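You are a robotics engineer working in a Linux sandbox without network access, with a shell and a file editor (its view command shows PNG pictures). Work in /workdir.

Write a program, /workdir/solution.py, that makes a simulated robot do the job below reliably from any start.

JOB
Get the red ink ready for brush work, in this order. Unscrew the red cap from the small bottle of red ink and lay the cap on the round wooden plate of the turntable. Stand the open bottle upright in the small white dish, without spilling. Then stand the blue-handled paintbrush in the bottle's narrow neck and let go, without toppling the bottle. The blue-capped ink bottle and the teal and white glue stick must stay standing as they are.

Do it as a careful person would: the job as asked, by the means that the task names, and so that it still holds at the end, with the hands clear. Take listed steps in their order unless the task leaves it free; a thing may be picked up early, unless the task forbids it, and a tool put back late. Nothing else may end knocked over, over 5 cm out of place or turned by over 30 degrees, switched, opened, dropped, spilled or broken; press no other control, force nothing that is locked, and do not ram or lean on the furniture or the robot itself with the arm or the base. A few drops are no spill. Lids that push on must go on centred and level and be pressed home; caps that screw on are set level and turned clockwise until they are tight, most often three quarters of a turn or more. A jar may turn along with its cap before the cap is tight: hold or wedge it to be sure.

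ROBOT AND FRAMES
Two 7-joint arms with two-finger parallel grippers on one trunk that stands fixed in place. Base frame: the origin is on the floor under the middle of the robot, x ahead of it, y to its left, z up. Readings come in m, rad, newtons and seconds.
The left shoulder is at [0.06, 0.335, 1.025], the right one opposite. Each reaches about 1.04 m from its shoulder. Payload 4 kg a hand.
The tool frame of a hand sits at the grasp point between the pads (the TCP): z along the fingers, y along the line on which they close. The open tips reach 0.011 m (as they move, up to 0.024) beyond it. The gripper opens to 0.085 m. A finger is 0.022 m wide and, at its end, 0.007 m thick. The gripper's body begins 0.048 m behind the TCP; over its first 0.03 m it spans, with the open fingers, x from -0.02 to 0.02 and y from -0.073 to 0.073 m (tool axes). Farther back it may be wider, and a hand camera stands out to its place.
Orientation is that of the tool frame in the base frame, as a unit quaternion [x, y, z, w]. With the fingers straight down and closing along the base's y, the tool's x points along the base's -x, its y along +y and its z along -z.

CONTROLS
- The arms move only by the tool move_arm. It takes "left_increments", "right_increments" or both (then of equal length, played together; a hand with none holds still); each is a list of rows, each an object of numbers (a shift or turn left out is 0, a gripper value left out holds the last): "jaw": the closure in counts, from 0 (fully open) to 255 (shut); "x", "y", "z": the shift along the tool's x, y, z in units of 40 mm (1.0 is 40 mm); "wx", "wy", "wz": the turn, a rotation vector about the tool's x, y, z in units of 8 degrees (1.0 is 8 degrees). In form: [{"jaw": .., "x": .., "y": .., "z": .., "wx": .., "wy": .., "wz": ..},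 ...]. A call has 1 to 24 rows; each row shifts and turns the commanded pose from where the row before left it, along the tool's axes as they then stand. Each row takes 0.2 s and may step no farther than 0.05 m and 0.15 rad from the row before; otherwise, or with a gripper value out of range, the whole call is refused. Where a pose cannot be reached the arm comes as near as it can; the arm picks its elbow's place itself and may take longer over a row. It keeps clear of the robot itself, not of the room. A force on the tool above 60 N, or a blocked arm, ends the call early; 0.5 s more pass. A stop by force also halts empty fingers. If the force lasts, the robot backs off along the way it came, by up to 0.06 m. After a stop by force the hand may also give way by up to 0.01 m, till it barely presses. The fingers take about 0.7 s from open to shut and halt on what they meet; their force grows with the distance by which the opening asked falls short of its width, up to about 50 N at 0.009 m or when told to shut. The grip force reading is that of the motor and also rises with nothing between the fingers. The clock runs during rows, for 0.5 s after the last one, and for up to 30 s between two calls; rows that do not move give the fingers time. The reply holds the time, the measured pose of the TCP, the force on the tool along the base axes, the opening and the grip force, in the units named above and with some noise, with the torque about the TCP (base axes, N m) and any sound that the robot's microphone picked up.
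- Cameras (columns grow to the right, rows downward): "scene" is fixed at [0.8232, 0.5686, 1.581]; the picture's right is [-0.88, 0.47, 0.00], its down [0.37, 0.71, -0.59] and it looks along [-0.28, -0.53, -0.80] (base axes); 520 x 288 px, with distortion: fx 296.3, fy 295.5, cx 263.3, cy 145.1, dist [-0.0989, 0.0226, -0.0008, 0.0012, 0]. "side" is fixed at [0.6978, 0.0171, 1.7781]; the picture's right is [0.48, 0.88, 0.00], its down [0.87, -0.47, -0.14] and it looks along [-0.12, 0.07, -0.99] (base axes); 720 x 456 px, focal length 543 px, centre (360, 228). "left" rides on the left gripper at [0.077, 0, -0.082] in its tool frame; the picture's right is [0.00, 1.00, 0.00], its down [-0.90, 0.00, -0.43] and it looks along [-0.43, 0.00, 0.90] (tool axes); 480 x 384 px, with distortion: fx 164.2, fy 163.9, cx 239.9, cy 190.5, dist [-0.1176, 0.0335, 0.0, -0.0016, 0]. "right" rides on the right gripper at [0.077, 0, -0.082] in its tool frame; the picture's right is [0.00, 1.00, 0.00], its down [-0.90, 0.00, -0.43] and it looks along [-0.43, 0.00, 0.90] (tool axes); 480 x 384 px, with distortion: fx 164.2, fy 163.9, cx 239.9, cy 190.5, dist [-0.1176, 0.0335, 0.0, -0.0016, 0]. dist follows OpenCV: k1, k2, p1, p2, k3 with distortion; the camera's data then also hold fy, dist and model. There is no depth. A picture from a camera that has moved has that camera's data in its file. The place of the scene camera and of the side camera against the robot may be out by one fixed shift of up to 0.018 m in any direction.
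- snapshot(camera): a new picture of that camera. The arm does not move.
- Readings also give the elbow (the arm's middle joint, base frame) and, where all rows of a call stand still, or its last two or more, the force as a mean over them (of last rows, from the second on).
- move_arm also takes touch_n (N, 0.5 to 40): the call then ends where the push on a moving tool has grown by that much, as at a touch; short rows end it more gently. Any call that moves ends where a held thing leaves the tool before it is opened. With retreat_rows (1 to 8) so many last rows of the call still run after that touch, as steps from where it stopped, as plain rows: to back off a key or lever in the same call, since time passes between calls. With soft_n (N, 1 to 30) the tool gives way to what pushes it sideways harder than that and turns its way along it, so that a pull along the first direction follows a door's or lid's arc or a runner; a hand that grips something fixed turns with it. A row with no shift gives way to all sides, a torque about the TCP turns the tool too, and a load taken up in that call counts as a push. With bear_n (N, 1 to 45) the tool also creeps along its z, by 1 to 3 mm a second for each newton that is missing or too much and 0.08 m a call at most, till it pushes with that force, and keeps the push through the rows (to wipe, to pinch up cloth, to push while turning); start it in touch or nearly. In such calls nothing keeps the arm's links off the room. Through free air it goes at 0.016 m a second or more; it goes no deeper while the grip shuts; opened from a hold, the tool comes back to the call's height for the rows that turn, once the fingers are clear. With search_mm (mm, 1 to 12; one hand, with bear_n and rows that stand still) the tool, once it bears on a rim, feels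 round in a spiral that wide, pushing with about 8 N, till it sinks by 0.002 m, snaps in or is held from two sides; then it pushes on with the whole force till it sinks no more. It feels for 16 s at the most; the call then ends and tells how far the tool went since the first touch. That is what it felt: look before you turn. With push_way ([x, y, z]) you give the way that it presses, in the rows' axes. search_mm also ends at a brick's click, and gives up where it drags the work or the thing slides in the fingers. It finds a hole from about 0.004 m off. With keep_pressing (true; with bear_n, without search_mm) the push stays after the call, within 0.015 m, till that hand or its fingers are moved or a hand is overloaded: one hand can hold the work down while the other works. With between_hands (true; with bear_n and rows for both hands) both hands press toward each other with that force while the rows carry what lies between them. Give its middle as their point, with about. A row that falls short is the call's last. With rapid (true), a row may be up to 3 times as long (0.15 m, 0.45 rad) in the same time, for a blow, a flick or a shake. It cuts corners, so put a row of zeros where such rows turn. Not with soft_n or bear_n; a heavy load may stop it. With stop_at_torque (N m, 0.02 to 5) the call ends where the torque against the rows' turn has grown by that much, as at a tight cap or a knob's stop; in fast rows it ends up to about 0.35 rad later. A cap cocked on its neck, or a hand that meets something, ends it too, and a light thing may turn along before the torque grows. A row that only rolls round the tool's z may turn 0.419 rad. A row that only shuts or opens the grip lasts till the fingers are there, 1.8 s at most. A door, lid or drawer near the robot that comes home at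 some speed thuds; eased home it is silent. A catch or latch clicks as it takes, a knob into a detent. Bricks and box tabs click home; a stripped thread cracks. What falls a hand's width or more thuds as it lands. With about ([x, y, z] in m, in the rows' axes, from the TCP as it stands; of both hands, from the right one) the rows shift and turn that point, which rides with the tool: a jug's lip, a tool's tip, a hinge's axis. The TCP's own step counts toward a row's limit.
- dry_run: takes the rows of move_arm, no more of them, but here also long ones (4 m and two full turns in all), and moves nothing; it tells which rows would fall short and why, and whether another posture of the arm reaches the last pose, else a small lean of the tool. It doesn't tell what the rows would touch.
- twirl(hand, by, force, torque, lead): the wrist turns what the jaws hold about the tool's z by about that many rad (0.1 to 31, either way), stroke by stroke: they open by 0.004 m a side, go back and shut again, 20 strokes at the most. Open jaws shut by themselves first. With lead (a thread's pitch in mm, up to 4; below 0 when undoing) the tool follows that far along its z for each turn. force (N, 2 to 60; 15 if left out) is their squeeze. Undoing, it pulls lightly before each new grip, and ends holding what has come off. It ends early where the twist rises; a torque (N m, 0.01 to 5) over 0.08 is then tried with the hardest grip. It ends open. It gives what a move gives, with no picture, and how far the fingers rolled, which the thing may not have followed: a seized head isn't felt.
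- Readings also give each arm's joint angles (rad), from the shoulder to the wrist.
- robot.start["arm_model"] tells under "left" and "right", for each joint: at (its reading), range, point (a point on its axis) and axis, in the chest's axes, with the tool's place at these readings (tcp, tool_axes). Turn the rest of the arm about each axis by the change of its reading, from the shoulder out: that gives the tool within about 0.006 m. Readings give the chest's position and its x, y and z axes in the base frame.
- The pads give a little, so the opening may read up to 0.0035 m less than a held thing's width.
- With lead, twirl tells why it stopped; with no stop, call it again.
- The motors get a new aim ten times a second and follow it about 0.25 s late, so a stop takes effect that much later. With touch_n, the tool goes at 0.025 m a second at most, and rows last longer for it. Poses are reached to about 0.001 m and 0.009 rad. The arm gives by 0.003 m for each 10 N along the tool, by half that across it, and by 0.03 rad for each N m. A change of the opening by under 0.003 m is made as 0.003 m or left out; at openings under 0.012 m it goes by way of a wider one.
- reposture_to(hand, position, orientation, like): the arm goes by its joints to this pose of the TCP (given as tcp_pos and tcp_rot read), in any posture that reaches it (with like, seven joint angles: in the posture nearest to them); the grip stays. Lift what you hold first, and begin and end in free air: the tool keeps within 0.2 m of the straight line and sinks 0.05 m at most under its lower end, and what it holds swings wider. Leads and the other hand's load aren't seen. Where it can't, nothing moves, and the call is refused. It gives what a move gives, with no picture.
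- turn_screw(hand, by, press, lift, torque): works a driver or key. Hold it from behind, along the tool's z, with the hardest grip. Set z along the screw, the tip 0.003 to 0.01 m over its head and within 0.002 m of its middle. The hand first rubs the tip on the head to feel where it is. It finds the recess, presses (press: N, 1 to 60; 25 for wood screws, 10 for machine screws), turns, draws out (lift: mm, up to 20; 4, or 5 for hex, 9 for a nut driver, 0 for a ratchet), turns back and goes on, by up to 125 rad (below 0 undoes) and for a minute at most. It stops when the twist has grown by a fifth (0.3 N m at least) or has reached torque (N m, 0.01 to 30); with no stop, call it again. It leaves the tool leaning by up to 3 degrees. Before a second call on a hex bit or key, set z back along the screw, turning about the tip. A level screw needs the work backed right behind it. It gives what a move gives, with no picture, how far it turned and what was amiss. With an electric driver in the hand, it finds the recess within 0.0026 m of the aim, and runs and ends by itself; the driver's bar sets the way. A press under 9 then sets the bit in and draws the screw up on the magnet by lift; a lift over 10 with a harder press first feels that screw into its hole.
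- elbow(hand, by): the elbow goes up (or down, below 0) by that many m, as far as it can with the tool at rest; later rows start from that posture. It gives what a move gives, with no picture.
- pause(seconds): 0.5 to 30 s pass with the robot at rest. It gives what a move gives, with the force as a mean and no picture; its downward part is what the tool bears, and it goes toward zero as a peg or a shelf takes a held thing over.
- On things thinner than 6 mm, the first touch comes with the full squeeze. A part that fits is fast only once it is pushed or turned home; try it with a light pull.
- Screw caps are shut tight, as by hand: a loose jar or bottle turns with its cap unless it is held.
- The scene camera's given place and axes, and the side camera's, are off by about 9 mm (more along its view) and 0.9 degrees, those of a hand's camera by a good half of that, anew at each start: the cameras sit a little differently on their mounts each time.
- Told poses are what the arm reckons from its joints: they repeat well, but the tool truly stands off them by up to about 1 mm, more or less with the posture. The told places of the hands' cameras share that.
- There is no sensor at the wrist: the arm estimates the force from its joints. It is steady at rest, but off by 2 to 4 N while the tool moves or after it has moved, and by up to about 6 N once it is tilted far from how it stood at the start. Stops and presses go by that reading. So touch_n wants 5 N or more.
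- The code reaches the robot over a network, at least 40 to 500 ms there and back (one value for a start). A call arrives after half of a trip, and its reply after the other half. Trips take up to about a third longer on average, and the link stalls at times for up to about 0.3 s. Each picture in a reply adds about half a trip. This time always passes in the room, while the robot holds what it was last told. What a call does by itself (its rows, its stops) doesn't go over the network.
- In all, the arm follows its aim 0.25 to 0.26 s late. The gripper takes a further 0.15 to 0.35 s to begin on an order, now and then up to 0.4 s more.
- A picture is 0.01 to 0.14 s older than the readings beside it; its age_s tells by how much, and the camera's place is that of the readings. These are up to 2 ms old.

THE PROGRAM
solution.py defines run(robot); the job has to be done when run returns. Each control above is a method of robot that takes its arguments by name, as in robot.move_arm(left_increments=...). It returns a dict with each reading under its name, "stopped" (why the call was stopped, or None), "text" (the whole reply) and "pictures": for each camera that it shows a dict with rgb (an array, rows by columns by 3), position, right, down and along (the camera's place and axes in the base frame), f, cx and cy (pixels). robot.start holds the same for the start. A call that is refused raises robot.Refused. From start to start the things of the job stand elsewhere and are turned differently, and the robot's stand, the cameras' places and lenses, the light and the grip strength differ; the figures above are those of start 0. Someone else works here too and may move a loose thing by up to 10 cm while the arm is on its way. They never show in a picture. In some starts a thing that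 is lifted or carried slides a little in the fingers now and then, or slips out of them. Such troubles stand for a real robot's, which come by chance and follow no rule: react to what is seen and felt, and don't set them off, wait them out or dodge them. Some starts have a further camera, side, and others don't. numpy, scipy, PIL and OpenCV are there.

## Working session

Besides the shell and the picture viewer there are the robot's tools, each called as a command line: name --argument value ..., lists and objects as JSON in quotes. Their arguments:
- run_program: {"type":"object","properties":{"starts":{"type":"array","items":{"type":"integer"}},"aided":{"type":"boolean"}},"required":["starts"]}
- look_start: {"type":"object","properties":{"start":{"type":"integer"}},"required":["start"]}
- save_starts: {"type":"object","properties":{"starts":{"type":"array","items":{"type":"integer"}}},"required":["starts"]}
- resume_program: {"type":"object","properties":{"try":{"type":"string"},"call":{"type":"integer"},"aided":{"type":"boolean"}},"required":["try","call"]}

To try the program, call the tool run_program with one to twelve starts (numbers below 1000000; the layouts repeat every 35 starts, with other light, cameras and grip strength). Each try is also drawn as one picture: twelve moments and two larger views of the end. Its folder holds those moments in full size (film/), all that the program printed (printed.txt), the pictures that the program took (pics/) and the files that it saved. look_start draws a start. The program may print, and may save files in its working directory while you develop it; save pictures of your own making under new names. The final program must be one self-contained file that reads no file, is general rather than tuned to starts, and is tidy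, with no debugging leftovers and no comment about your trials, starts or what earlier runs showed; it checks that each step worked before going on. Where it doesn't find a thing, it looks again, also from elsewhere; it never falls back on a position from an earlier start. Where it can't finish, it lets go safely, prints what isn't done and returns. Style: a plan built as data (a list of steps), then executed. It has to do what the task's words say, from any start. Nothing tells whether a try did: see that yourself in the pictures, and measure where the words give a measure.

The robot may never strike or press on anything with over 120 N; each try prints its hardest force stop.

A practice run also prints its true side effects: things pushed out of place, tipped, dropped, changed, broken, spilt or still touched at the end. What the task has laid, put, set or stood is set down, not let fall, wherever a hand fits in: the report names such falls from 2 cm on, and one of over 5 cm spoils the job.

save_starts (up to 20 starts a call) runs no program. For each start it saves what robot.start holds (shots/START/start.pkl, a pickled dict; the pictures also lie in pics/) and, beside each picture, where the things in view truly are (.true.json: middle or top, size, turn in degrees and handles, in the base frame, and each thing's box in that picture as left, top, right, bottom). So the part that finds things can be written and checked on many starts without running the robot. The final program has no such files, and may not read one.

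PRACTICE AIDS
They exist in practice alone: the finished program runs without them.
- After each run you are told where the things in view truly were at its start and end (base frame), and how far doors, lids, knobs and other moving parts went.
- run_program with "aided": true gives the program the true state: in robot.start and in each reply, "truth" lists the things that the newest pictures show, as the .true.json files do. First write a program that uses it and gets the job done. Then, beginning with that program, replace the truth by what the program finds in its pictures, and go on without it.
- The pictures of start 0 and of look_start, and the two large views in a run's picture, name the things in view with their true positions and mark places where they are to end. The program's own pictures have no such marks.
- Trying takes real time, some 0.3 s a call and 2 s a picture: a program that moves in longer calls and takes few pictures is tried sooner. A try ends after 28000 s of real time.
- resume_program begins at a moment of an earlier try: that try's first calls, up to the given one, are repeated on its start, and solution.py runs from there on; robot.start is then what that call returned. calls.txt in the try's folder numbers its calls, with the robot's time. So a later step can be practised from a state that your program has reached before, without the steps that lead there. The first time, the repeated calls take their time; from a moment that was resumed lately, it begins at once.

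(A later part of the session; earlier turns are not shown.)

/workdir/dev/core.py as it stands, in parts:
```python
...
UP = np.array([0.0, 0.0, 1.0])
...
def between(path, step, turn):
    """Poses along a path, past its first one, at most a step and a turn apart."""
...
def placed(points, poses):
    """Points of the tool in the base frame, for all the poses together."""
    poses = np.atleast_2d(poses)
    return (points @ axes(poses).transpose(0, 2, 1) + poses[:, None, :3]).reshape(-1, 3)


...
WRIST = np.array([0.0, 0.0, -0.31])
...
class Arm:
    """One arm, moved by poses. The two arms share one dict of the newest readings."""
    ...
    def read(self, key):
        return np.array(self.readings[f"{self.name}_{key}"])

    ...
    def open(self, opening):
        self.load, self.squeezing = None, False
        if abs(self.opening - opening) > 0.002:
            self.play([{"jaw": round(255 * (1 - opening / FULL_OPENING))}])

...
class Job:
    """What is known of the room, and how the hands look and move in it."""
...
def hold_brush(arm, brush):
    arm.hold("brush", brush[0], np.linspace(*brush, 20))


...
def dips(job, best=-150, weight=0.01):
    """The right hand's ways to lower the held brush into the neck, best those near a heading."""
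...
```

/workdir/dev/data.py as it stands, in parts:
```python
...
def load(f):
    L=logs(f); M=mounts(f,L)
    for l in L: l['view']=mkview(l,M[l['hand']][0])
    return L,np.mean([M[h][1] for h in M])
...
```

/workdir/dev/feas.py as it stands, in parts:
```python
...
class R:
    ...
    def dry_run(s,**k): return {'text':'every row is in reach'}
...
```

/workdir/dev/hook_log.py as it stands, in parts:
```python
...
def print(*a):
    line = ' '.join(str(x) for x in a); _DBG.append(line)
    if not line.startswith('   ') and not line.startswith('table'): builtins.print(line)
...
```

```bash
cd /workdir/dev; cat src/1_geometry.py src/2_vision.py
```

```text
# ------------------------------------------------------------------ geometry

def unit(vectors):
    return vectors / np.linalg.norm(vectors, axis=-1, keepdims=True)


def apart(a, b):
    """Level distance between two places."""
    return float(np.linalg.norm(a[:2] - b[:2]))


def off_line(point, start, way):
    """A point's distance from a line."""
    return float(np.linalg.norm(np.cross(point - start, way)))


def square_to(vector):
    """Two unit vectors, square to this one and to each other."""
    return np.linalg.svd(vector[None])[2][1:]


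def bearing(vector):
    return float(np.degrees(np.arctan2(vector[1], vector[0])))


def axes(pose):
    """The tool's axes, as columns, at one pose or at several."""
    angles = np.asarray(pose)[..., 3:] * [1, -1]
    return Rotation.from_euler("ZY", angles, degrees=True).as_matrix() * [1, -1, -1]


def pose_with(tool_point, place, heading, lean):
    """The pose that brings a point of the tool to a place."""
    pose = np.r_[place, heading, lean]
    pose[:3] -= axes(pose) @ tool_point
    return pose


def shifted(pose, shift):
    return pose + np.r_[shift, 0, 0]


def backed(pose, distance):
    """The pose drawn back along the fingers."""
    return shifted(pose, -distance * axes(pose)[:, 2])


def between(path, step, turn):
    """Poses along a path, past its first one, at most a step and a turn apart."""
    poses = []
    for a, b in zip(path, path[1:]):
        count = max(np.linalg.norm(b[:3] - a[:3]) / step, np.linalg.norm(b[3:] - a[3:]) / turn, 1)
        poses.extend(np.linspace(a, b, int(np.ceil(count)) + 1)[1:])
    return np.array(poses)


def rings(profile, count=24):
    """Points round a round thing whose foot is at the origin."""
    angles = np.linspace(0, 2 * np.pi, count, endpoint=False)
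    return np.array([(r * np.cos(a), r * np.sin(a), h) for r, h in profile for a in angles])


def hand_boxes(opening):
    """The hand's outline in the tool frame, as boxes given by their x, y and z spans."""
    gap = opening / 2
    wide = max(0.062, gap + 0.031)
    finger = [((-0.011, 0.011), (gap, gap + 0.008), (-0.016, 0.022)),
              ((-0.014, 0.014), (gap, gap + 0.024), (-0.03, -0.014))]
    return finger + [(x, (-y[1], -y[0]), z) for x, y, z in finger] + [
        ((-0.02, 0.02), (-wide, wide), (-0.09, -0.03)),
        ((-0.037, 0.037), (-0.037, 0.037), (-0.13, -0.08)),
        ((-0.052, -0.037), (-0.017, 0.017), (-0.12, -0.08)),
        ((0.04, 0.092), (-0.015, 0.015), (-0.113, -0.076)),
        ((-0.04, 0.08), (-0.045, 0.045), (-0.175, -0.13)),
        ((-0.042, 0.042), (-0.042, 0.042), (-0.35, -0.175))]


@lru_cache(maxsize=None)
def hand_parts(opening_mm):
    """Points on each of the hand's boxes in the tool frame."""
    parts = []
    for box in hand_boxes(opening_mm / 1000):
        spacing = 0.012 if box[2][1] > -0.1 else 0.024
        ticks = [np.linspace(low, high, int((high - low) / spacing) + 2) for low, high in box]
        parts.append(np.array([p for p in product(*ticks) if any(v in span for v, span in zip(p, box))]))
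    return parts


def hand_points(opening):
    return np.concatenate(hand_parts(round(1000 * opening)))


def placed(points, poses):
    """Points of the tool in the base frame, for all the poses together."""
    poses = np.atleast_2d(poses)
    return (points @ axes(poses).transpose(0, 2, 1) + poses[:, None, :3]).reshape(-1, 3)


# ------------------------------------------------------------------ pictures

def grid(xs, ys, z):
    return np.stack(np.broadcast_arrays(xs[:, None], ys[None, :], z), -1)


def ticks(reach, step):
    return np.arange(-reach, reach + step / 2, step)


def blur(image, sigma):
    return cv2.GaussianBlur(image, (0, 0), sigma)


def ramp(values, low, high):
    return np.clip((values - low) / (high - low), 0, 1)


# A camera's corrections: a shift in the base frame, its mount's shift and turn in its own axes,
# and its colour cast.
Camera = namedtuple("Camera", "shift mount cast", defaults=(np.zeros(3), np.zeros(6), np.zeros(2)))

CAMERA = np.array([0.077, 0.0, -0.082])     # in the tool frame
WOOD = np.array([0.26, 0.33])               # the logarithms of red over green and green over blue


class View:
    """A picture with its corrected camera."""

    def __init__(self, picture, camera=Camera()):
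        self.picture = picture
        self.logs = np.log(np.asarray(picture["rgb"], np.float32) + 8)
        self.clear = np.ones(self.logs.shape[:2], np.float32)   # 0 where a hand is in the way
        self.lens = np.array([[picture["f"], 0, picture["cx"]],
                              [0, picture.get("fy", picture["f"]), picture["cy"]], [0, 0, 1.0]])
        self.dist = np.array(picture.get("dist", np.zeros(5)), float)
        self.correct(camera)

    def correct(self, camera):
        told = np.column_stack([self.picture[key] for key in ("right", "down", "along")])
        self.eye = self.picture["position"] + camera.shift + told @ camera.mount[:3]
        self.axes = told @ Rotation.from_rotvec(camera.mount[3:]).as_matrix()
        self.cast = camera.cast

    def slant(self, point):
        """How far from straight down a point is seen."""
        return np.degrees(np.arccos(unit(self.eye - point)[..., 2]))

    def project(self, points):
        local = (points - self.eye) @ self.axes
        depth = np.maximum(local[..., 2], 1e-4)
        x, y = local[..., 0] / depth, local[..., 1] / depth
        k1, k2, p1, p2, k3 = self.dist
        r2 = x * x + y * y
        radial = 1 + r2 * (k1 + r2 * (k2 + r2 * k3))
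        u = x * radial + 2 * p1 * x * y + p2 * (r2 + 2 * x * x)
        v = y * radial + p1 * (r2 + 2 * y * y) + 2 * p2 * x * y
        return np.clip(np.stack([u, v], -1) * self.lens.diagonal()[:2] + self.lens[:2, 2], -1e4, 1e4)

    def on_plane(self, pixels, z):
        """The points of a level plane that these pixels show."""
        flat = cv2.undistortPointsIter(pixels.reshape(-1, 1, 2), self.lens, self.dist, None, None,
                                       (cv2.TERM_CRITERIA_COUNT, 20, 0))[:, 0]
        rays = np.c_[flat, np.ones(len(flat))] @ self.axes.T
        return self.eye + rays * (z - self.eye[2]) / rays[:, 2:]

    def sample(self, image, points, blend=cv2.INTER_LINEAR):
        """An image's values where a 2-D array of points shows; 0 outside the picture."""
        pixels = self.project(points).astype(np.float32)
        return cv2.remap(image, pixels[..., 0], pixels[..., 1], blend)

    def shows(self, points):
        return self.sample(self.clear, points) > 0.99

    def cover(self, points):
        """Marks what a convex body hides."""
        rays = points - self.eye
        far = np.linalg.norm(rays, axis=1)
        ahead = points[(rays @ self.axes[:, 2] > 0.2 * far) & (far > 0.045)]
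        if len(ahead) > 2:
            cv2.fillConvexPoly(self.clear, cv2.convexHull(self.project(ahead).astype(np.int32)), 0)

    @cached_property
    def wood(self):
        """The logarithms of red, green and blue that the wood has in this picture."""
        wooden = (self.clear > 0) & (self.logs[..., 0] - self.logs[..., 2] > 0.25)
        return np.median(self.logs[wooden] if wooden.any() else self.logs[0], axis=0)

    @cached_property
    def shades(self):
        """How much each pixel has of each shade that marks a thing. A step of 1 is a clear edge."""
        red, green, blue = cv2.split(blur(self.logs, 0.5))
        warm, yellow = red - green - float(self.cast[0]), green - blue - float(self.cast[1])
        light = (red + green + blue) / 3 - self.wood.mean()
        reddish = ramp(np.minimum(warm, warm - yellow), 0.05, 0.3)
        return {"red": reddish,
                "blue": ramp(-yellow, 0.0, 0.2),
                "teal": ramp(np.minimum(-warm, yellow - warm), 0.05, 0.3),
                "white": ramp(light, -0.6, -0.2) * ramp(abs(warm) + abs(yellow), 0.42, 0.22),
                "straw": blur(yellow - 1.3 * warm, 1.0) / 0.04,
                "ink": (1.2 * reddish - light / 0.4) * ramp(yellow, -0.35, -0.15)}


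# ------------------------------------------------------------------ calibration

def table_height(views, low, high):
    """The height of the level plane on which the views agree best."""
    xs, ys = np.arange(0.55, 0.95, 0.004), np.arange(-0.45, 0.45, 0.004)
    layers = [np.dstack([view.logs[..., 0] - view.logs[..., 2], view.logs.max(axis=2) > 4.6]) for view in views]

    def agreement(z):
        details = []
        for view, layer in zip(views, layers):
            tint, lit = cv2.split(view.sample(layer, grid(xs, ys, z)))
            lit = (cv2.erode(lit, np.ones((3, 3))) > 0.9).astype(np.float32)
            fine, coarse = (blur(tint * lit, s) / (blur(lit, s) + 1e-4) for s in (2, 10))
            detail = ((fine - coarse) * lit).ravel()
            details.append(detail / (np.linalg.norm(detail) + 1e-9))
        return np.linalg.norm(np.sum(details, axis=0))

    return float(max(np.arange(low, high, 0.005), key=agreement))


def best_match(patch, window):
    """How far from a window's middle a patch fits, in cells, and that shift's weight; or None."""
    fit = cv2.matchTemplate(window, patch, cv2.TM_CCOEFF_NORMED).astype(float)
    peak = np.array(np.unravel_index(fit.argmax(), fit.shape))
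    if fit.max() < 0.7 or peak.min() == 0 or peak.max() == len(fit) - 1:
        return None
    top = fit[peak[0] - 1:peak[0] + 2, peak[1] - 1:peak[1] + 2]
    twist = (top[0, 0] + top[2, 2] - top[0, 2] - top[2, 0]) / 4
    bend = -np.array([[top[:, 1] @ [1, -2, 1], twist], [twist, top[1] @ [1, -2, 1]]])
    if np.linalg.eigvalsh(bend)[0] < 0.005:
        return None
    slope = np.array([top[2, 1] - top[0, 1], top[1, 2] - top[1, 0]]) / 2
    return peak - len(fit) // 2 + np.linalg.solve(bend, slope), np.linalg.cholesky(bend / 0.15).T


def grain_matches(views, table, reach, cell=0.0015, half=14):
    """Spots of the table that two views share: their two numbers, two pixels and a weight."""
    x, y, _ = np.mean([view.eye for view in views], axis=0)
    points = grid(x + np.arange(-0.3, 0.4, cell), y + np.arange(-0.4, 0.4, cell), table)
    grains, usable = [], []
    for view in views:
        flat = view.sample(view.logs.mean(axis=2), points, cv2.INTER_CUBIC)
        seen = view.shows(points) & (view.slant(points) < 60)
        grains.append(blur(flat, 1.2) - blur(flat, 5))
        usable.append(cv2.erode(seen.astype(np.uint8), np.ones((2 * half + 9, 2 * half + 9))))
    wide = half + reach
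    for a, b in combinations(range(len(views)), 2):
        for i, j in product(*(range(wide, size - wide, half) for size in points.shape[:2])):
            if usable[a][i, j] and usable[b][i, j]:
                match = best_match(grains[a][i - half:i + half + 1, j - half:j + half + 1],
                                   grains[b][i - wide:i + wide + 1, j - wide:j + wide + 1])
                if match:
                    there = points[i, j] + np.r_[cell * match[0], 0]
                    yield (a, b), (views[a].project(points[i, j]), views[b].project(there)), match[1]


def align(views, camera, table):
    """Adjusts a camera's mount and the table's height till the views agree on the table.
    Gives the number of spots that then agree, the camera and the height."""
    def apply(state):
        for view in views:
            view.correct(camera._replace(mount=state[:6]))

    def misses(state):
        apply(state)
        spots = np.zeros((len(numbers), 2, 3))
        for number in np.unique(numbers):
            spots[numbers == number] = views[number].on_plane(pixels[numbers == number], state[6])
        gaps = np.einsum("nij,nj->ni", weights, spots[:, 0, :2] - spots[:, 1, :2])
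        return np.r_[1000 * gaps.ravel(), state[:6] / 0.02]

    best = np.r_[camera.mount, table]
    for reach, tolerance in ((14, 3.0), (5, 1.0), (3, 0.6)):
        apply(best)
        matches = list(grain_matches(views, best[6], reach))
        if not matches:
            return 0, camera, table
        numbers, pixels, weights = map(np.array, zip(*matches))
        best = least_squares(misses, best, loss="cauchy", f_scale=tolerance, x_scale=0.01).x
    agreeing = abs(misses(best)[:-6]).reshape(-1, 2).max(axis=1) < 1
    return agreeing.sum(), camera._replace(mount=best[:6]), best[6]


def calibrate(views, poses, table):
    """Corrects a hand's views from these poses, and gives the camera and the table's height.
    Of the level planes near that height, the table is the one of which they share the most."""
    shift = np.mean(placed(CAMERA[None], poses) - [view.picture["position"] for view in views], axis=0)
    cast = -np.diff(np.mean([view.wood for view in views], axis=0)) - WOOD
    fits = [align(views, Camera(shift, np.zeros(6), cast), table + lower) for lower in (0, -0.025, -0.05)]
    agreeing, camera, table = max(fits, key=lambda fit: fit[0])
    if agreeing < 120:
        raise Trouble("a hand's pictures do not agree on the table")
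    for view in views:
        view.correct(camera)
    return camera, table


# ------------------------------------------------------------------ finding round things

# A part of a round thing that stands out by a shade, the most slant at which it shows, and how
# much it counts in placing the thing.
Mark = namedtuple("Mark", "shade profile slant weight", defaults=(56, 1))
Sighting = namedtuple("Sighting", "score place")

CAP_ON = [(0.016, 0.046), (0.016, 0.059)]
MARKS = {
    "closed bottle": [Mark("red", CAP_ON)],
    "blue bottle": [Mark("blue", CAP_ON)],
    "cap": [Mark("red", PROFILES["cap"])],
    "glue stick": [Mark("teal", [(0.0125, 0.062), (0.0125, 0.097)])],
    "dish": [Mark("white", PROFILES["dish"])],
    "plate": [Mark("straw", PROFILES["plate"])],
    "open bottle": [Mark("ink", [(0.019, 0.009), (0.019, 0.033)], 42), Mark("ink", [(0.0105, 0.048)], 20, 2)],
}


def outline(view, points, count=48):
    """Points spread round a convex body's outline in a view, and at each a step of one pixel outward."""
    rays = unit(points - view.eye)
    sight = unit(rays.mean(axis=0))
    across = square_to(sight)
    corners = ConvexHull(rays @ across.T / (rays @ sight)[:, None]).vertices
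    loop = np.r_[corners, corners[0]]
    arc = np.r_[0, np.cumsum(np.linalg.norm(np.diff(rays[loop], axis=0), axis=1))]
    rim = np.column_stack([np.interp(np.arange(count) * arc[-1] / count, arc, c) for c in points[loop].T])
    rays = rim - view.eye
    outward = unit(np.cross(np.roll(rim, 1, axis=0) - np.roll(rim, -1, axis=0), rays))
    outward *= -np.sign(outward @ sight)[:, None]
    return rim, outward * np.linalg.norm(rays, axis=1, keepdims=True) / view.lens[0, 0]


def contrast(view, mark, place, shifts, depths):
    """For each shift from a place, how well a mark stands out there, so many pixels from its outline."""
    rim, outward = outline(view, place + rings(mark.profile, 48))
    shade, rims, scores = view.shades[mark.shade], rim + shifts[:, None], []
    for depth in depths:
        inner, outer = rims - depth * outward, rims + depth * outward
        seen = view.shows(inner) & view.shows(outer)
        steps = np.clip(view.sample(shade, inner) - view.sample(shade, outer), -1, 1)
        scores.append((steps * seen).sum(axis=1) / np.maximum(seen.sum(axis=1), len(rim) / 2))
    return np.mean(scores, axis=0)


def fit_round(view, marks, place):
    """The best place for a round thing near a guess, at the guess's height."""
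    marks = [mark for mark in marks if view.slant(place + mark.profile[-1][1] * UP) < mark.slant]
    if not marks:
        return Sighting(0.0, place)
    for reach, step, depths in ((0.018, 0.002, (3,)), (0.0036, 0.0004, (1, 2, 3))):
        shifts = grid(ticks(reach, step), ticks(reach, step), 0).reshape(-1, 3)
        scores = np.average([contrast(view, mark, place, shifts, depths) for mark in marks],
                            axis=0, weights=[mark.weight for mark in marks])
        place = place + shifts[(scores - 12 * np.linalg.norm(shifts, axis=1)).argmax()]
    score = np.mean([contrast(view, mark, place, np.zeros((1, 3)), (2, 3)) for mark in marks])
    return Sighting(float(score), place)


def in_plain_view(view, mark, place):
    """Whether a mark at this place shows nearly whole, and well within its slant."""
    rim = place + rings(mark.profile)
    return view.shows(rim[None]).mean() > 0.75 and view.slant(rim.mean(axis=0)) < mark.slant - 10


def likely_discs(view, mark, middle, reach, count=3, cell=0.004):
    """The points, level with a middle and within reach of it, most like the middle of a mark."""
    radius = max(mark.profile)[0]
    points = middle + grid(ticks(reach + radius, cell), ticks(reach + radius, cell), 0)
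    shade = np.where(view.shows(points), view.sample(view.shades[mark.shade], points), np.nan)
    total = np.zeros(shade.shape)
    for way in rings([(1 / cell, 0)], 32)[:, :2]:
        inner, outer = (np.roll(shade, np.round(way * (radius + d)).astype(int), (0, 1)) for d in (-0.007, 0.007))
        total += np.nan_to_num(np.clip(inner - outer, -1, 1)) / 32
    total[(np.linalg.norm(points - middle, axis=2) > reach) | (view.slant(points) > mark.slant)] = 0
    peaks = (total == cv2.dilate(total, np.ones((11, 11)))) & (total > 0.15)
    return points[peaks][np.argsort(-total[peaks])[:count]]


def mark_height(name):
    return np.mean([height for _, height in MARKS[name][0].profile])


def meeting_point(eyes, points):
    """Where most of the lines of sight from these eyes through these points meet."""
    ways, start = unit(points - eyes), np.median(points, axis=0)

    def misses(point):
        return np.r_[np.cross(ways, point - eyes).ravel(), 0.1 * (point[2] - start[2])]

    return least_squares(misses, start, loss="cauchy", f_scale=0.002, x_scale=0.01).x


# ------------------------------------------------------------------ finding the brush

# A straight blue handle: where it begins, the way toward its other end, how clear that
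# beginning is, how white it is before it, and how much of a whole handle follows.
Handle = namedtuple("Handle", "collar way step ferrule length")


def blue_lines(view, middle, plane, reach, cell=0.0015):
    """Thin blue lines on the plane through a middle that two unit vectors span, as (point, way)."""
    flat = grid(ticks(reach, cell), ticks(reach, cell), 0)[..., :2]
    points = middle + flat @ plane
    blue = view.sample(view.shades["blue"], points) * view.shows(points)
    thin = cv2.morphologyEx(blue, cv2.MORPH_TOPHAT, cv2.getStructuringElement(cv2.MORPH_ELLIPSE, (13, 13)))
    count, labels = cv2.connectedComponents((thin > 0.25).astype(np.uint8))
    spots, weights, labels = flat[labels > 0], thin[labels > 0], labels[labels > 0]
    for label in range(1, count):
        on_line = labels == label
        if on_line.sum() * cell ** 2 < 1e-4:
            continue
        for _ in range(3):
            centre = np.average(spots[on_line], axis=0, weights=weights[on_line])
            spreads, ways = np.linalg.eigh(np.cov(spots[on_line].T, aweights=weights[on_line]))
            across, along = ways.T
            on_line = (abs((spots - centre) @ across) < 0.007) & (abs((spots - centre) @ along) < 0.11)
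            if spreads[1] < 0.008 ** 2 or on_line.sum() < 20:
                break
        else:
            yield middle + centre @ plane, along @ plane


def running_mean(values, seen, first, last):
    """At each sample, the mean of those from so many to so many further on; NaN where few are seen."""
    total, count = (np.roll(np.convolve(row, np.ones(last - first), "same"), -(first + last) // 2)
                    for row in (values * seen, seen))
    return total / np.where(count >= 0.7 * min(last - first, 50), count, np.nan)


def find_handles(view, middle, plane, reach):
    """Each blue line on a plane, read both ways as the brush's handle."""
    for point, along in blue_lines(view, middle, plane, reach):
        sideways = np.outer([-0.01, -0.002, 0, 0.002, 0.01], np.cross(along, np.cross(*plane)))
        for way in (along, -along):
            line = point + np.outer(ticks(0.16, 0.001), way)
            strip = line[:, None] + sideways
            seen = view.shows(strip[:, 1:4]).all(axis=1)
            blue = view.sample(view.shades["blue"], strip[:, 1:4]).mean(axis=1)
            white = view.sample(view.shades["white"], strip) @ [-1 / 2, 1 / 3, 1 / 3, 1 / 3, -1 / 2]
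            step, ferrule, length = np.nan_to_num([
                running_mean(blue, seen, 0, 14) - running_mean(blue, seen, -14, 0),
                running_mean(white, seen, -26, -4), running_mean(blue, seen, 0, 130)])
            at = step[:161].argmax()
            yield Handle(line[at], way, step[at], ferrule[at], length[at])


def upright(brush):
    return brush[1, 2] - brush[0, 2] > 0.12


def brush_from(collar, way):
    """The brush's tip and end."""
    return collar + np.outer([-BRUSH_HEAD, BRUSH_LENGTH - BRUSH_HEAD], way)
```

```bash
cd /workdir/runs; ls 040_start109 040_start111; cat 040_start109/printed.txt; cat 040_start109/debug.txt | cut -c1-200 | tail -80
```

```text
040_start109:
calls.txt
debug.txt
film
film.png
log.pkl
pics
printed.txt
solution.py

040_start111:
calls.txt
debug.txt
film
film.png
log.pkl
pics
printed.txt
solution.py
While trying to unscrew the red cap: the bottle slid in the fingers.
While trying to unscrew the red cap: the bottle slid in the fingers.
While trying to stand the brush in the bottle's neck: the brush slipped out of the right hand.
While trying to regroup: the right hand did not get where it was sent.
While trying to stand the brush in the bottle's neck: the right hand has no room or no reach to bring the brush to the bottle.
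While trying to stand the brush in the bottle's neck: the right hand has no room or no reach to bring the brush to the bottle.
While trying to stand the brush in the bottle's neck: the right hand has no room or no reach to bring the brush to the bottle.
While trying to stand the brush in the bottle's neck: the right hand has no room or no reach to bring the brush to the bottle.
While trying to stand the brush in the bottle's neck: the right hand has no room or no reach to bring the brush to the bottle.
While trying to stand the brush in the bottle's neck: the right hand has no room or no reach to bring the brush to the bottle.
Not done: stand the brush in the bottle's neck; draw the hands back and check the work.
While trying to unscrew the red cap: the bottle slid in the fingers.
   joints left [-0.26  0.17  0.07  1.81 -0.17  0.83  0.42]
   note 18 stays<as_planned<close_in<take<unscrew_cap<attempt closed bottle seen upd err [ 0.8 -1.6  0.7] 
   note 19 stays<as_planned<close_in<take<unscrew_cap<attempt closed bottle seen upd err [ 0.8 -1.6  0.7] 
   shut right 0.04 [ 0.6669  0.0006  0.777  40.0869 65.9902] [-1.8 -2.1  2.4] 239.3
   shut left 0.0313 [ 0.6751  0.0078  0.8222 10.0986  0.1343] [-0.4  0.9  0. ] 250.2
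   pull 1 0.004 0.0313 43.8 0.04 43.4
   shut left 0.0316 [ 0.675   0.0076  0.8215 10.0983  0.    ] [1.1 0.  1. ] 261.4
   pull 1 0.0037 0.0316 43.8 0.04 43.8
   shut left 0.0313 [0.6754 0.0071 0.8222 9.9846 0.1441] [-0.2  2.2 -1. ] 272.0
   pull 1 0.0042 0.0313 43.9 0.04 43.9
   shut left 0.0313 [ 0.6753  0.0076  0.8232 10.0984  0.0202] [ 0.   2.  -0.3] 282.4
   pull 1 0.0 0.0313 43.7 0.04 43.4
   pull 2 0.0 0.0313 43.5 0.04 44.3
   pull 3 0.0 0.0313 43.3 0.04 43.7
   pull 4 0.0 0.0313 43.9 0.04 44.1
   pull 5 0.0 0.0313 44.3 0.04 44.3
   joints right [ 0.2   0.19  0.61  1.83 -0.32  0.86  0.56]
   joints right [ 0.2   0.19  0.61  1.83 -0.32  0.86  0.56]
   T 20 set_down<lay_cap<attempt cap [0.701, 0.33, 0.823] -31.0 0
   note 20 set_down<lay_cap<attempt plate seen upd err [ 1.  -0.6  0.7] 
   stop left move<feel_toward<set_down<lay_cap<attempt [0.7012 0.3296 0.8191] [ 0.1 -0.4  0.1] stopped in row 10 (left hand): TOUCH
   T 21 stays<set_down<lay_cap<attempt cap [0.701, 0.33, 0.801] -31.0 0
   note 21 stays<set_down<lay_cap<attempt cap seen upd err [ 0.4 -1.   1.2] 
   joints right [ 0.2   0.19  0.61  1.83 -0.32  0.86  0.56]
   joints right [ 0.2   0.19  0.61  1.83 -0.32  0.86  0.56]
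   note 22 seek<stand_bottle<attempt dish seen upd err [-0.6 -0.9  0.7] 
   note 23 stays<as_planned<close_in<take<pick_up<stand_bottl open bottle seen upd err [-0.5 -0.7  0.7] 
   note 24 stays<as_planned<close_in<take<pick_up<stand_bottl open bottle seen upd err [-0.5 -0.7  0.7] 
   shut left 0.0408 [  0.6676   0.0113   0.7856 -28.0253  28.0253] [ 1.2 -1.1 -1.9] 332.6
   T 25 set_down<stand_bottle<attempt red [0.822, 0.066, 0.824] -61.0 0
   note 25 set_down<stand_bottle<attempt dish seen upd err [ 0.2 -0.9  0.7] 
   stop left move<feel_toward<set_down<stand_bottle<attempt [0.8144 0.0657 0.7926] [ 0.8  1.3 -0.5] stopped in row 16 (left hand): TOUCH
   T 26 stays<set_down<stand_bottle<attempt red [0.823, 0.066, 0.785] -61.0 0
   note 26 stays<set_down<stand_bottle<attempt open bottle seen upd err [-0.8 -0.9  0.7] 
   joints left [-0.19  0.18  0.14  1.82 -0.17  0.83  0.42]
   note 27 stays<as_planned<close_in<grip_brush<take_brush<at brush seen upd err [ 0.4 -0.6  1.2] 
   note 28 stays<as_planned<close_in<grip_brush<take_brush<at brush seen upd err [ 0.4 -0.6  1.2] 
   stop right move<feel_toward<grip_brush<take_brush<attempt [ 0.6882 -0.2619  0.7763] [-2.4 -1.   0.4] stopped in row 8 (right hand): TOUCH
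   shut right 0.0084 [ 0.6881 -0.2616  0.7776  3.2673 34.7951] [-2.1 -0.1  0.3] 369.7
   joints left [-0.19  0.17  0.14  1.82 -0.17  0.82  0.42]
   stop right move<travel<aim_brush<stand_brush<attempt [ 0.7477 -0.1015  0.885 ] [-1.2 -1.5  0.2] stopped in row 14 (right hand): the held thing left the tool
While trying to stand the brush in the bottle's neck: the brush slipped out of the right hand.
   joints left [-0.19  0.17  0.14  1.82 -0.17  0.82  0.42]
While trying to regroup: the right hand did not get where it was sent.
   joints left [-0.19  0.17  0.14  1.82 -0.17  0.82  0.42]
   joints left [-0.19  0.17  0.14  1.82 -0.17  0.82  0.42]
   joints right [ 0.3   0.2   0.74  1.83 -0.35  0.87  0.58]
   T 29 stays<as_planned<close_in<grip_brush<tak brush [0.737, -0.058, 0.755] -174.0 91
   note 29 refresh<stays<as_planned<close_in<grip_brush<take_ brush seen upd err [0.1 0.8 1.2] 
   note 29 stays<as_planned<close_in<grip_brush<take_brush<at brush seen upd err [ 0.2 -0.1  1.2] 
   joints right [ 0.3   0.2   0.74  1.83 -0.35  0.87  0.58]
   note 30 seek<close_in<grip_brush<take_brush<attempt brush seen upd err [ 0.1 -0.4  1.2] 
   note 31 stays<as_planned<close_in<grip_brush<take_brush<at brush seen upd err [-0.1  0.7  1.2] 
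   note 32 stays<as_planned<close_in<grip_brush<take_brush<at brush seen upd err [-0.3  0.8  1.2] 
   stop left move<feel_toward<grip_brush<take_brush<attempt [ 0.7369 -0.0594  0.7762] [ 0.5 -1.4  1.2] stopped in row 8 (left hand): TOUCH
   shut left 0.01 [  0.7369  -0.0593   0.7771 -80.3597  30.0977] [-0.6  0.  -0.5] 413.1
   stop left move<feel_toward<lay_brush<take_brush<attempt [ 0.7455 -0.0501  0.7773] [0.1 0.5 2.2] stopped in row 12 (left hand): TOUCH
   joints left [ 0.1   0.18  0.49  1.83 -0.28  0.84  0.52]
   T 33 stays<as_planned<close_in<grip_brush<tak brush [0.746, -0.05, 0.755] -93.0 91
   note 33 stays<as_planned<close_in<grip_brush<take_brush<at brush seen upd err [0.7 0.1 1.2] 
   note 34 stays<as_planned<close_in<grip_brush<take_brush<at brush seen upd err [0.4 0.  1.2] 
   stop right move<feel_toward<grip_brush<take_brush<attempt [ 0.7126 -0.0493  0.776 ] [-1.8 -2.   2.1] stopped in row 8 (right hand): TOUCH
   shut right 0.0084 [ 0.7128 -0.0495  0.7773 -0.035  35.5287] [ 0.  -1.4  0.8] 447.0
   joints left [ 0.1   0.18  0.49  1.83 -0.28  0.84  0.52]
While trying to stand the brush in the bottle's neck: the right hand has no room or no reach to bring the brush to the bottle.
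   joints left [ 0.1   0.18  0.49  1.83 -0.28  0.84  0.52]
While trying to stand the brush in the bottle's neck: the right hand has no room or no reach to bring the brush to the bottle.
   joints left [ 0.1   0.18  0.49  1.83 -0.28  0.84  0.52]
While trying to stand the brush in the bottle's neck: the right hand has no room or no reach to bring the brush to the bottle.
   joints left [ 0.1   0.18  0.49  1.83 -0.28  0.84  0.52]
While trying to stand the brush in the bottle's neck: the right hand has no room or no reach to bring the brush to the bottle.
   joints left [ 0.1   0.18  0.49  1.83 -0.28  0.84  0.52]
While trying to stand the brush in the bottle's neck: the right hand has no room or no reach to bring the brush to the bottle.
   joints left [ 0.1   0.18  0.49  1.83 -0.28  0.84  0.52]
While trying to stand the brush in the bottle's neck: the right hand has no room or no reach to bring the brush to the bottle.
   joints left [ 0.1   0.18  0.49  1.83 -0.28  0.84  0.52]
   stop right move<feel_toward<lay_brush<let_go<attempt [ 0.6864 -0.0375  0.7771] [-1.7 -3.2  1.8] stopped in row 12 (right hand): TOUCH
   joints right [ 0.26  0.2   0.7   1.83 -0.35  0.87  0.59]
Not done: stand the brush in the bottle's neck; draw the hands back and check the work.
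```

```bash
cd /workdir/runs; cut -c1-170 040_start109/calls.txt | sed -n '/^ *2[0-9][0-9]/p' | awk 'NR%1==0' | tail -5; wc -l 040_start109/calls.txt; grep -n "" 040_start109/calls.txt | cut -c1-150 | tail -130 | head -70; cat ../dev/hook_log.py
```

```text
295 450.8 s dry_run
296 451.0 s dry_run
297 451.2 s dry_run
298 451.4 s dry_run
299 451.6 s dry_run
347 040_start109/calls.txt
218:218 360.7 s snapshot
219:219 363.3 s move_arm
220:220 363.5 s snapshot
221:221 365.0 s move_arm
222:222 367.3 s move_arm
223:223 368.2 s move_arm
224:224 369.7 s move_arm
225:225 371.4 s move_arm
226:226 371.6 s dry_run
227:227 371.8 s dry_run
228:228 372.0 s dry_run
229:229 372.2 s dry_run
230:230 372.4 s dry_run
231:231 376.4 s move_arm
232:232 378.1 s move_arm
233:233 379.3 s move_arm
234:234 380.6 s move_arm
235:235 380.8 s dry_run
236:236 381.0 s dry_run
237:237 381.9 s move_arm
238:238 382.2 s dry_run
239:239 386.2 s move_arm
240:240 387.2 s move_arm
241:241 387.5 s dry_run
242:242 387.7 s dry_run
243:243 393.0 s move_arm
244:244 395.0 s move_arm
245:245 395.2 s snapshot
246:246 396.8 s move_arm
247:247 397.1 s dry_run
248:248 397.3 s dry_run
249:249 399.6 s move_arm
250:250 400.5 s move_arm
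251:251 400.7 s snapshot
252:252 401.2 s dry_run
253:253 401.4 s dry_run
254:254 403.7 s move_arm
255:255 403.9 s snapshot
256:256 406.6 s move_arm
257:257 406.8 s snapshot
258:258 408.4 s move_arm
259:259 410.7 s move_arm
260:260 411.6 s move_arm
261:261 413.1 s move_arm
262:262 414.6 s move_arm
263:263 415.2 s dry_run
264:264 415.5 s dry_run
265:265 419.0 s move_arm
266:266 422.2 s move_arm
267:267 423.7 s move_arm
268:268 425.1 s move_arm
269:269 425.4 s dry_run
270:270 429.9 s move_arm
271:271 430.8 s move_arm
272:272 431.0 s dry_run
273:273 431.2 s dry_run
274:274 435.1 s move_arm
275:275 436.1 s move_arm
276:276 437.6 s move_arm
277:277 437.9 s snapshot
278:278 440.5 s move_arm
279:279 440.7 s snapshot
280:280 442.2 s move_arm
281:281 444.6 s move_arm
282:282 445.5 s move_arm
283:283 447.0 s move_arm
284:284 448.5 s move_arm
285:285 448.7 s dry_run
286:286 448.9 s dry_run
287:287 449.1 s dry_run


# ---------------- development hook (truth in place of vision, logging)
import pickle, sys, traceback
np.set_printoptions(suppress=True, precision=4, linewidth=200)
LOG = []
DETAIL = False
import builtins
_DBG = []
def print(*a):
    line = ' '.join(str(x) for x in a); _DBG.append(line)
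    if not line.startswith('   ') and not line.startswith('table'): builtins.print(line)
_S = {}
def _caller():
    f = sys._getframe(2); out = []
    while f and f.f_code.co_name != 'run':
        out.append(f.f_code.co_name); f = f.f_back
    return '<'.join(out)
_look0 = Job.look
class _Spy:
    def __init__(s, r): s._r = r
    def __getattr__(s, k): return getattr(s._r, k)
    def snapshot(s, **k):
        r = s._r.snapshot(**k); _S['_truth'] = r.get('truth'); return r
def _look(self, arm):
    v = _look0(self, arm); pic = v.picture; v.truth = _S['_truth']; v.n = len(LOG)
    small = dict(pic); small['rgb'] = cv2.imencode('.png', np.asarray(pic['rgb']))[1]
    LOG.append(dict(hand=arm.name, pic=small, truth=v.truth, who=_caller(), place=arm.place, frame=arm.frame, opening=arm.opening, table=self.table,
                    things={k: np.array(x) for k, x in self.things.items()}, load=None if not arm.load else tuple(arm.load),
                    other=(self.other(arm).pose, self.other(arm).opening, None if not self.other(arm).load else tuple(self.other(arm).load))))
    _track(v.truth, len(LOG) - 1, _caller())
    return v
Job.look = _look
def _ids(truth):
    out = {}
    for kind, names in (('ink bottle', ('red', 'blue')), ('ink bottle cap', ('cap', 'bluecap'))):
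        L = [t for t in truth if t['name'] == kind]
        if names[0] not in _S: 
            if len(L) == 2: L.sort(key=lambda t: -t['centre'][1]); out.update(zip(names, L))
            continue
        d = lambda t, n: np.linalg.norm(np.subtract(t['centre'], _S[n]['centre']))
        if len(L) == 2: L.sort(key=lambda t: d(t, names[1])); out[names[1]], out[names[0]] = L
        elif L: out[names[1] if d(L[0], names[1]) < .01 else names[0]] = L[0]
    for t in truth:
        k = {'mixing dish': 'dish', 'ink brush': 'brush', 'glue stick': 'glue stick', 'turntable plate': 'plate'}.get(t['name'])
        if k and not (k == 'brush' and t['size'][0] < .0105): out[k] = t
    return out
def _track(truth, n, who):
    if truth is None: return
    I = _ids(truth); LOG[-1]['ids'] = I
    for k, t in I.items():
        if k in _S and k != 'bluecap' and (np.abs(np.subtract(t['centre'], _S[k]['centre'])).max() > .0015 or abs(t.get('tilt', 0) - _S[k].get('tilt', 0)) > 2):
            print('   T', n, who[:40], k, t['centre'], t.get('yaw'), t.get('tilt'))
        _S[k] = t
def _true(name):
    t = _S.get({'closed bottle': 'red', 'open bottle': 'red', 'blue bottle': 'blue'}.get(name, name))
    if t is None: return None
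    return np.array(t['centre']) - UP * {'closed bottle': .028, 'open bottle': .028, 'blue bottle': .028, 'cap': .0065, 'dish': .015, 'plate': .038, 'glue stick': .048, 'brush': 0}[name]
_note = Job.note
def _note2(self, name, view, *a, **k):
    before = self.things.get(name); r = _note(self, name, view, *a, **k); c = _caller()
    if self.things.get(name) is not before or not c.startswith('refresh'):
        T = _true(name); e = None if T is None or name not in self.things else ((self.middle(name) - T) * 1000).round(1)
        print('   note', view.n, c[:50], name, 'seen' if r else 'UNSEEN', 'upd' if self.things.get(name) is not before else '', 'err', e, 'BAD' if r and e is not None and abs(e).max() > 9 else '')
    return r
Job.note = _note2
_locate = locate
def locate(job, views):
    _locate(job, views)
    print('   located table %.4f' % job.table, {k: None if _true(k) is None else ((job.middle(k) - _true(k))[:2] * 1000).round(1).tolist() for k in job.things})
_fh = Job.find_held
def _fh2(self, view, arm):
    b = _fh(self, view, arm); ref = arm.located(arm.load.points[[0, -1]]); T = _true('brush')
    print('   held', view.n, None if b is None else (((b - ref)[0] * 1000).round(1), None if T is None else ((b.mean(0) - T) * 1000).round(1)))
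    return b
Job.find_held = _fh2
_play = Arm.play
def _play2(self, rows, **o):
    r = _play(self, rows, **o)
    if DETAIL and 'unscrew' in _caller() and 'take' not in _caller() and 'travel' not in _caller(): print('     ', _caller()[:12], self.place, self.read('wrist_force'), self.readings['right_tcp_pos'], self.readings['left_ft_torque'][2])
    if r: print('   stop', self.name, _caller()[:60], self.place, self.read('wrist_force'), self.readings['stopped'][:200].replace('the force on the tool changed by as much as was asked', 'TOUCH').split(';')[0])
    return r
Arm.play = _play2
_shut = Arm.shut
def _shut2(self):
    w = _shut(self); print('   shut', self.name, w, self.pose.round(4), self.read('wrist_force'), self.readings['time_s']); return w
Arm.shut = _shut2
_untw = Arm.untwist
def _untw2(self):
    a = self.read('joint angles'); _untw(self); b = self.read('joint angles')
    print('   joints', self.name, a.round(2), *(('->', b.round(2)) if abs(a - b).max() > .05 else ()))
    if abs(a[0]) > 1.2 or a[5] < 0: print('UNTWIST', self.name, a.round(2), b.round(2), _caller()[:50])
Arm.untwist = _untw2
_nudge0 = Arm.nudge
def _nudgeL(self, rise, turn=0):
    try: _nudge0(self, rise, turn)
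    finally:
        if _caller().startswith('cap_comes_off') and rise > 0:
            f = sys._getframe(1).f_locals; r = f['right']
            print('   pull', f['pulls'], round(r.place[2] - f['height'], 4), self.opening, self.read('gripper_force'), r.opening, r.read('gripper_force'))
Arm.nudge = _nudgeL
_run = run
def run(robot):
    if 'truth' in robot.start: _S.update(_ids(robot.start['truth']))
    try: _run(_Spy(robot))
    except Exception: print(traceback.format_exc())
    finally: pickle.dump(LOG, open('log.pkl', 'wb')); open('debug.txt', 'w').write('\n'.join(_DBG) + '\n')
```

```bash
cd /workdir/dev; cat build.sh; cat > /tmp/probe.py <<'EOF'
import pickle, sys
sys.path.insert(0,'.')
from data import load
L = load('../runs/040_start109/log.pkl')
for i in (28,34):
    e = L[i]
    print(e['things'], e['table'])
EOF
python3 /tmp/probe.py; cat data.py
```

```text
#!/bin/bash
cd /workdir/dev
cat src/[0-9]_*.py > core.py
if [ -n "$1" ]; then cat core.py hook_$1.py > ../solution.py; else cp core.py ../solution.py; fi
python3 -c "import ast;ast.parse(open('/workdir/solution.py').read())"
import sys; sys.path.insert(0,'/workdir/dev')
from core import *; from logs import logs; import glob,pickle,os
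np.set_printoptions(suppress=True,precision=4,linewidth=200)
CENTRE={'red':.028,'blue':.028,'cap':.0065,'dish':.015,'plate':.038,'glue stick':.048}
KEY={'closed bottle':'red','open bottle':'red','blue bottle':'blue','cap':'cap','dish':'dish','plate':'plate','glue stick':'glue stick','brush':'brush'}
def pose_of(l):
    x,y,z=l['frame'].T; return np.r_[l['place'],bearing(y)+90,np.degrees(np.arctan2(x[2],-z[2]))]
def mkview(l,camera=Camera()):
    v=View(l['pic'],camera); v.rgb=l['pic']['rgb']
    for part in hand_parts(round(1000*l['opening'])): v.cover(l['place']+part@l['frame'].T)
    if l['load'] and l['load'][0]!='brush': v.cover(l['place']+l['load'][3]@l['frame'].T)
    pose,op,ld=l['other']
    for part in hand_parts(round(1000*op)): v.cover(placed(part,pose))
    return v
def mounts(f,L):
    c=f.replace('log.pkl','mount.pkl')
    if os.path.exists(c): return {h:(Camera(*m[0]),m[1]) for h,m in pickle.load(open(c,'rb')).items()}
    M={}
    for h in('right','left'):
        P=[l for l in L if l['hand']==h and 'survey' in l['who']][:5]
        M[h]=calibrate([mkview(l) for l in P],np.array([pose_of(l) for l in P]),.77)
    pickle.dump({h:(tuple(m[0]),m[1]) for h,m in M.items()},open(c,'wb')); return M
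def load(f):
    L=logs(f); M=mounts(f,L)
    for l in L: l['view']=mkview(l,M[l['hand']][0])
    return L,np.mean([M[h][1] for h in M])
def true(l,name):
    t=l['ids'].get(KEY[name])
    if t is None: return None
    c=np.array(t['centre'])
    if name!='brush': return c-UP*CENTRE[KEY[name]]
    a=np.radians(t['yaw']+90+2.9);d=np.array([np.cos(a),np.sin(a),0]); return np.array([c+.095*d,c-.095*d])
FILES=[f for f in sorted(glob.glob('/workdir/runs/0*/log.pkl')) if int(f[14:17])>=17]Traceback (most recent call last):
  File "/tmp/probe.py", line 6, in <module>
    e = L[i]
        ~^^^
IndexError: tuple index out of range
```

```bash
cd /workdir/dev; cat > /tmp/probe.py <<'EOF'
import pickle, sys
sys.path.insert(0,'.')
from data import *
L,T = load('../runs/040_start109/log.pkl')
for i in (28,34):
    e = L[i]
    print(e['things'], e['table'])
pickle.dump({k:v.tolist() for k,v in L[34]['things'].items()}, open('/tmp/th.pkl','wb'))
EOF
python3 /tmp/probe.py
python3 - <<'EOF'
import pickle
th = pickle.load(open('/tmp/th.pkl','rb'))
src = open('/workdir/dev/core.py').read()
src += '''

def run(robot):
    np.set_printoptions(suppress=True, precision=3, linewidth=200)
    readings = dict(robot.start)
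    job = Job.__new__(Job)
    job.robot = robot
    if 'arm_model' not in readings: print(list(readings))
    job.left, job.right = Arm(robot, readings, "left"), Arm(robot, readings, "right")
    job.table = 0.7507
    job.things = {k: np.array(v) for k, v in %r.items()}
    r = job.right
    r.heading = 0
    print(r.pose, r.read('joint angles'))
    p = r.pose; 
    brush = job.things['brush'] + 0.03*UP
    hold_brush(r, brush)
    print(r.load.foot)
    for o in dips(job):
        rows = r.rows(between([r.pose, *o.poses], 0.2, 35))
        print(o.cost, o.gap, o.poses, np.linalg.norm(placed(WRIST[None], o.poses) - r.shoulder, axis=1), robot.dry_run(right_increments=rows)['text'][:400])
''' % th
open('/workdir/solution.py','w').write(src)
EOF
```

```text
{'blue bottle': array([ 0.8096, -0.1601,  0.7507]), 'dish': array([0.8222, 0.0651, 0.7507]), 'glue stick': array([0.7576, 0.1573, 0.7507]), 'plate': array([0.701 , 0.3294, 0.7507]), 'brush': array([[ 0.8152, -0.2549,  0.7562],
       [ 0.6255, -0.2663,  0.7562]]), 'cap': array([0.7014, 0.329 , 0.7957]), 'open bottle': array([0.8222, 0.0651, 0.7577])} 0.7507444657637632
{'blue bottle': array([ 0.8096, -0.1601,  0.7507]), 'dish': array([0.8222, 0.0651, 0.7507]), 'glue stick': array([0.7576, 0.1573, 0.7507]), 'plate': array([0.701 , 0.3294, 0.7507]), 'brush': array([[ 0.8417, -0.0495,  0.7562],
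       [ 0.6517, -0.0503,  0.7562]]), 'cap': array([0.7014, 0.329 , 0.7957]), 'open bottle': array([0.8222, 0.0651, 0.7577])} 0.7507444657637632
```

resume_program --try "runs/040_start109" --call 284

```text
start 109: the program ran to its end; ended at 450 s after 9 calls; force stops 0; side effects: brush blue is still touched; picture: runs/041_start109/film.png
truly, at the start (base frame, m): ink bottle middle [0.77, -0.05, 0.778], turned -90.0 degrees; turntable top [0.7, 0.33, 0.795], turned -90.0 degrees; mixing dish middle [0.822, 0.066, 0.765], turned -8.0 degrees; ink brush middle [0.72, -0.26, 0.755], turned -90.0 degrees; ink bottle middle [0.81, -0.16, 0.778], turned -90.0 degrees; glue stick middle [0.759, 0.159, 0.798], turned -8.0 degrees; turntable plate middle [0.7, 0.33, 0.788], turned to -0.0 degrees (shut 0.0, open 360.0); model turntable middle [0.7, 0.33, 0.765], turned -90.0 degrees; ink bottle cap middle [0.77, -0.05, 0.803], turned -90.0 degrees; ink bottle cap middle [0.81, -0.16, 0.803], turned -90.0 degrees
truly, at the end (base frame, m): ink bottle middle [0.823, 0.066, 0.785], turned -61.0 degrees; turntable top [0.7, 0.33, 0.795], turned -90.0 degrees; mixing dish middle [0.822, 0.066, 0.765], turned -8.0 degrees; ink brush middle [0.747, -0.05, 0.785], turned -94.0 degrees; ink bottle middle [0.81, -0.16, 0.778], turned -90.0 degrees; glue stick middle [0.759, 0.159, 0.798], turned -8.0 degrees; ink bottle cap middle [0.81, -0.16, 0.803], turned -90.0 degrees; graphite pencil middle [1.016, -0.073, 0.754], turned -2.0 degrees; ink bottle cap middle [0.701, 0.33, 0.801], turned -31.0 degrees; turntable plate middle [0.7, 0.33, 0.788], turned to -0.0 degrees (shut 0.0, open 360.0); dip pen middle [1.015, -0.127, 0.754], turned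 95.0 degrees; ink brush middle [1.025, -0.184, 0.754], turned -95.0 degrees; ruler middle [1.01, -0.255, 0.751], turned 2.0 degrees; drawing sheet middle [1.05, 0.196, 0.75], its own corners [[0.902, 0.401, 0.75], [0.9, -0.009, 0.758], [1.198, -0.01, 0.754], [1.198, 0.41, 0.754]], 100% lying open
truly, parts that move: turntable plate turns from 0 (shut) to 360 (open) degrees: -0 at the start, -0 to -0 on the way, -0 at the end
hand would fall short: row 2, 3, 4, 6, 7 (row 2: joint 4 at its end (1 is at the shoulder); short by 0.016 m and 0.227 rad; another posture of the arm reaches the last pose)
0.2 0.0460832878255672 [array([   0.812,    0.063,    0.969, -170.   ,  -50.471]), array([   0.806,    0.062,    0.882, -170.   ,  -50.471])] [0.645 0.626] right hand would fall short: row 2, 3, 4, 5 (row 2: joint 4 at its end (1 is at the shoulder); short by 0.014 m and 0.209 rad; another posture of the arm reaches the last pose)
0.1 0.04608328782556719 [array([   0.813,    0.062,    0.969, -160.   ,  -50.471]), array([   0.807,    0.059,    0.882, -160.   ,  -50.471])] [0.632 0.612] right hand would fall short: row 2, 3, 4, 5 (row 2: joint 4 at its end (1 is at the shoulder); short by 0.013 m and 0.175 rad; another posture of the arm reaches the last pose)
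0.0 0.0460832878255672 [array([   0.813,    0.06 ,    0.969, -150.   ,  -50.471]), array([   0.808,    0.057,    0.882, -150.   ,  -50.471])] [0.629 0.61 ] right hand would fall short: row 2, 3, 4 (row 2: joint 4 at its end (1 is at the shoulder); short by 0.026 m and 0.349 rad; another posture of the arm reaches the last pose)
0.1 0.0460832878255672 [array([   0.815,    0.059,    0.969, -140.   ,  -50.471]), array([   0.81 ,    0.054,    0.882, -140.   ,  -50.471])] [0.637 0.618] right hand would fall short: row 2, 3, 4 (row 2: joint 4 at its end (1 is at the shoulder); short by 0.024 m and 0.297 rad; another posture of the arm reaches the last pose)
0.2 0.0460832878255672 [array([   0.816,    0.057,    0.969, -130.   ,  -50.471]), array([   0.812,    0.052,    0.882, -130.   ,  -50.471])] [0.654 0.636] right hand would fall short: row 2, 3, 4, 5 (row 2: joint 4 at its end (1 is at the shoulder); short by 0.023 m and 0.279 rad; another posture of the arm reaches the last pose)
0.3 0.0460832878255672 [array([   0.817,    0.056,    0.969, -120.   ,  -50.471]), array([   0.814,    0.051,    0.882, -120.   ,  -50.471])] [0.68  0.663] right hand would fall short: row 2, 3, 4, 5 (row 2: joint 4 at its end (1 is at the shoulder); short by 0.023 m and 0.244 rad; another posture of the arm reaches the last pose)
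0.4 0.0460832878255672 [array([   0.819,    0.056,    0.969, -110.   ,  -50.471]), array([   0.817,    0.05 ,    0.882, -110.   ,  -50.471])] [0.712 0.697] right hand would fall short: row 2, 3, 4, 5 (row 2: joint 4 at its end (1 is at the shoulder); short by 0.044 m and 0.489 rad; another posture of the arm reaches the last pose)
```

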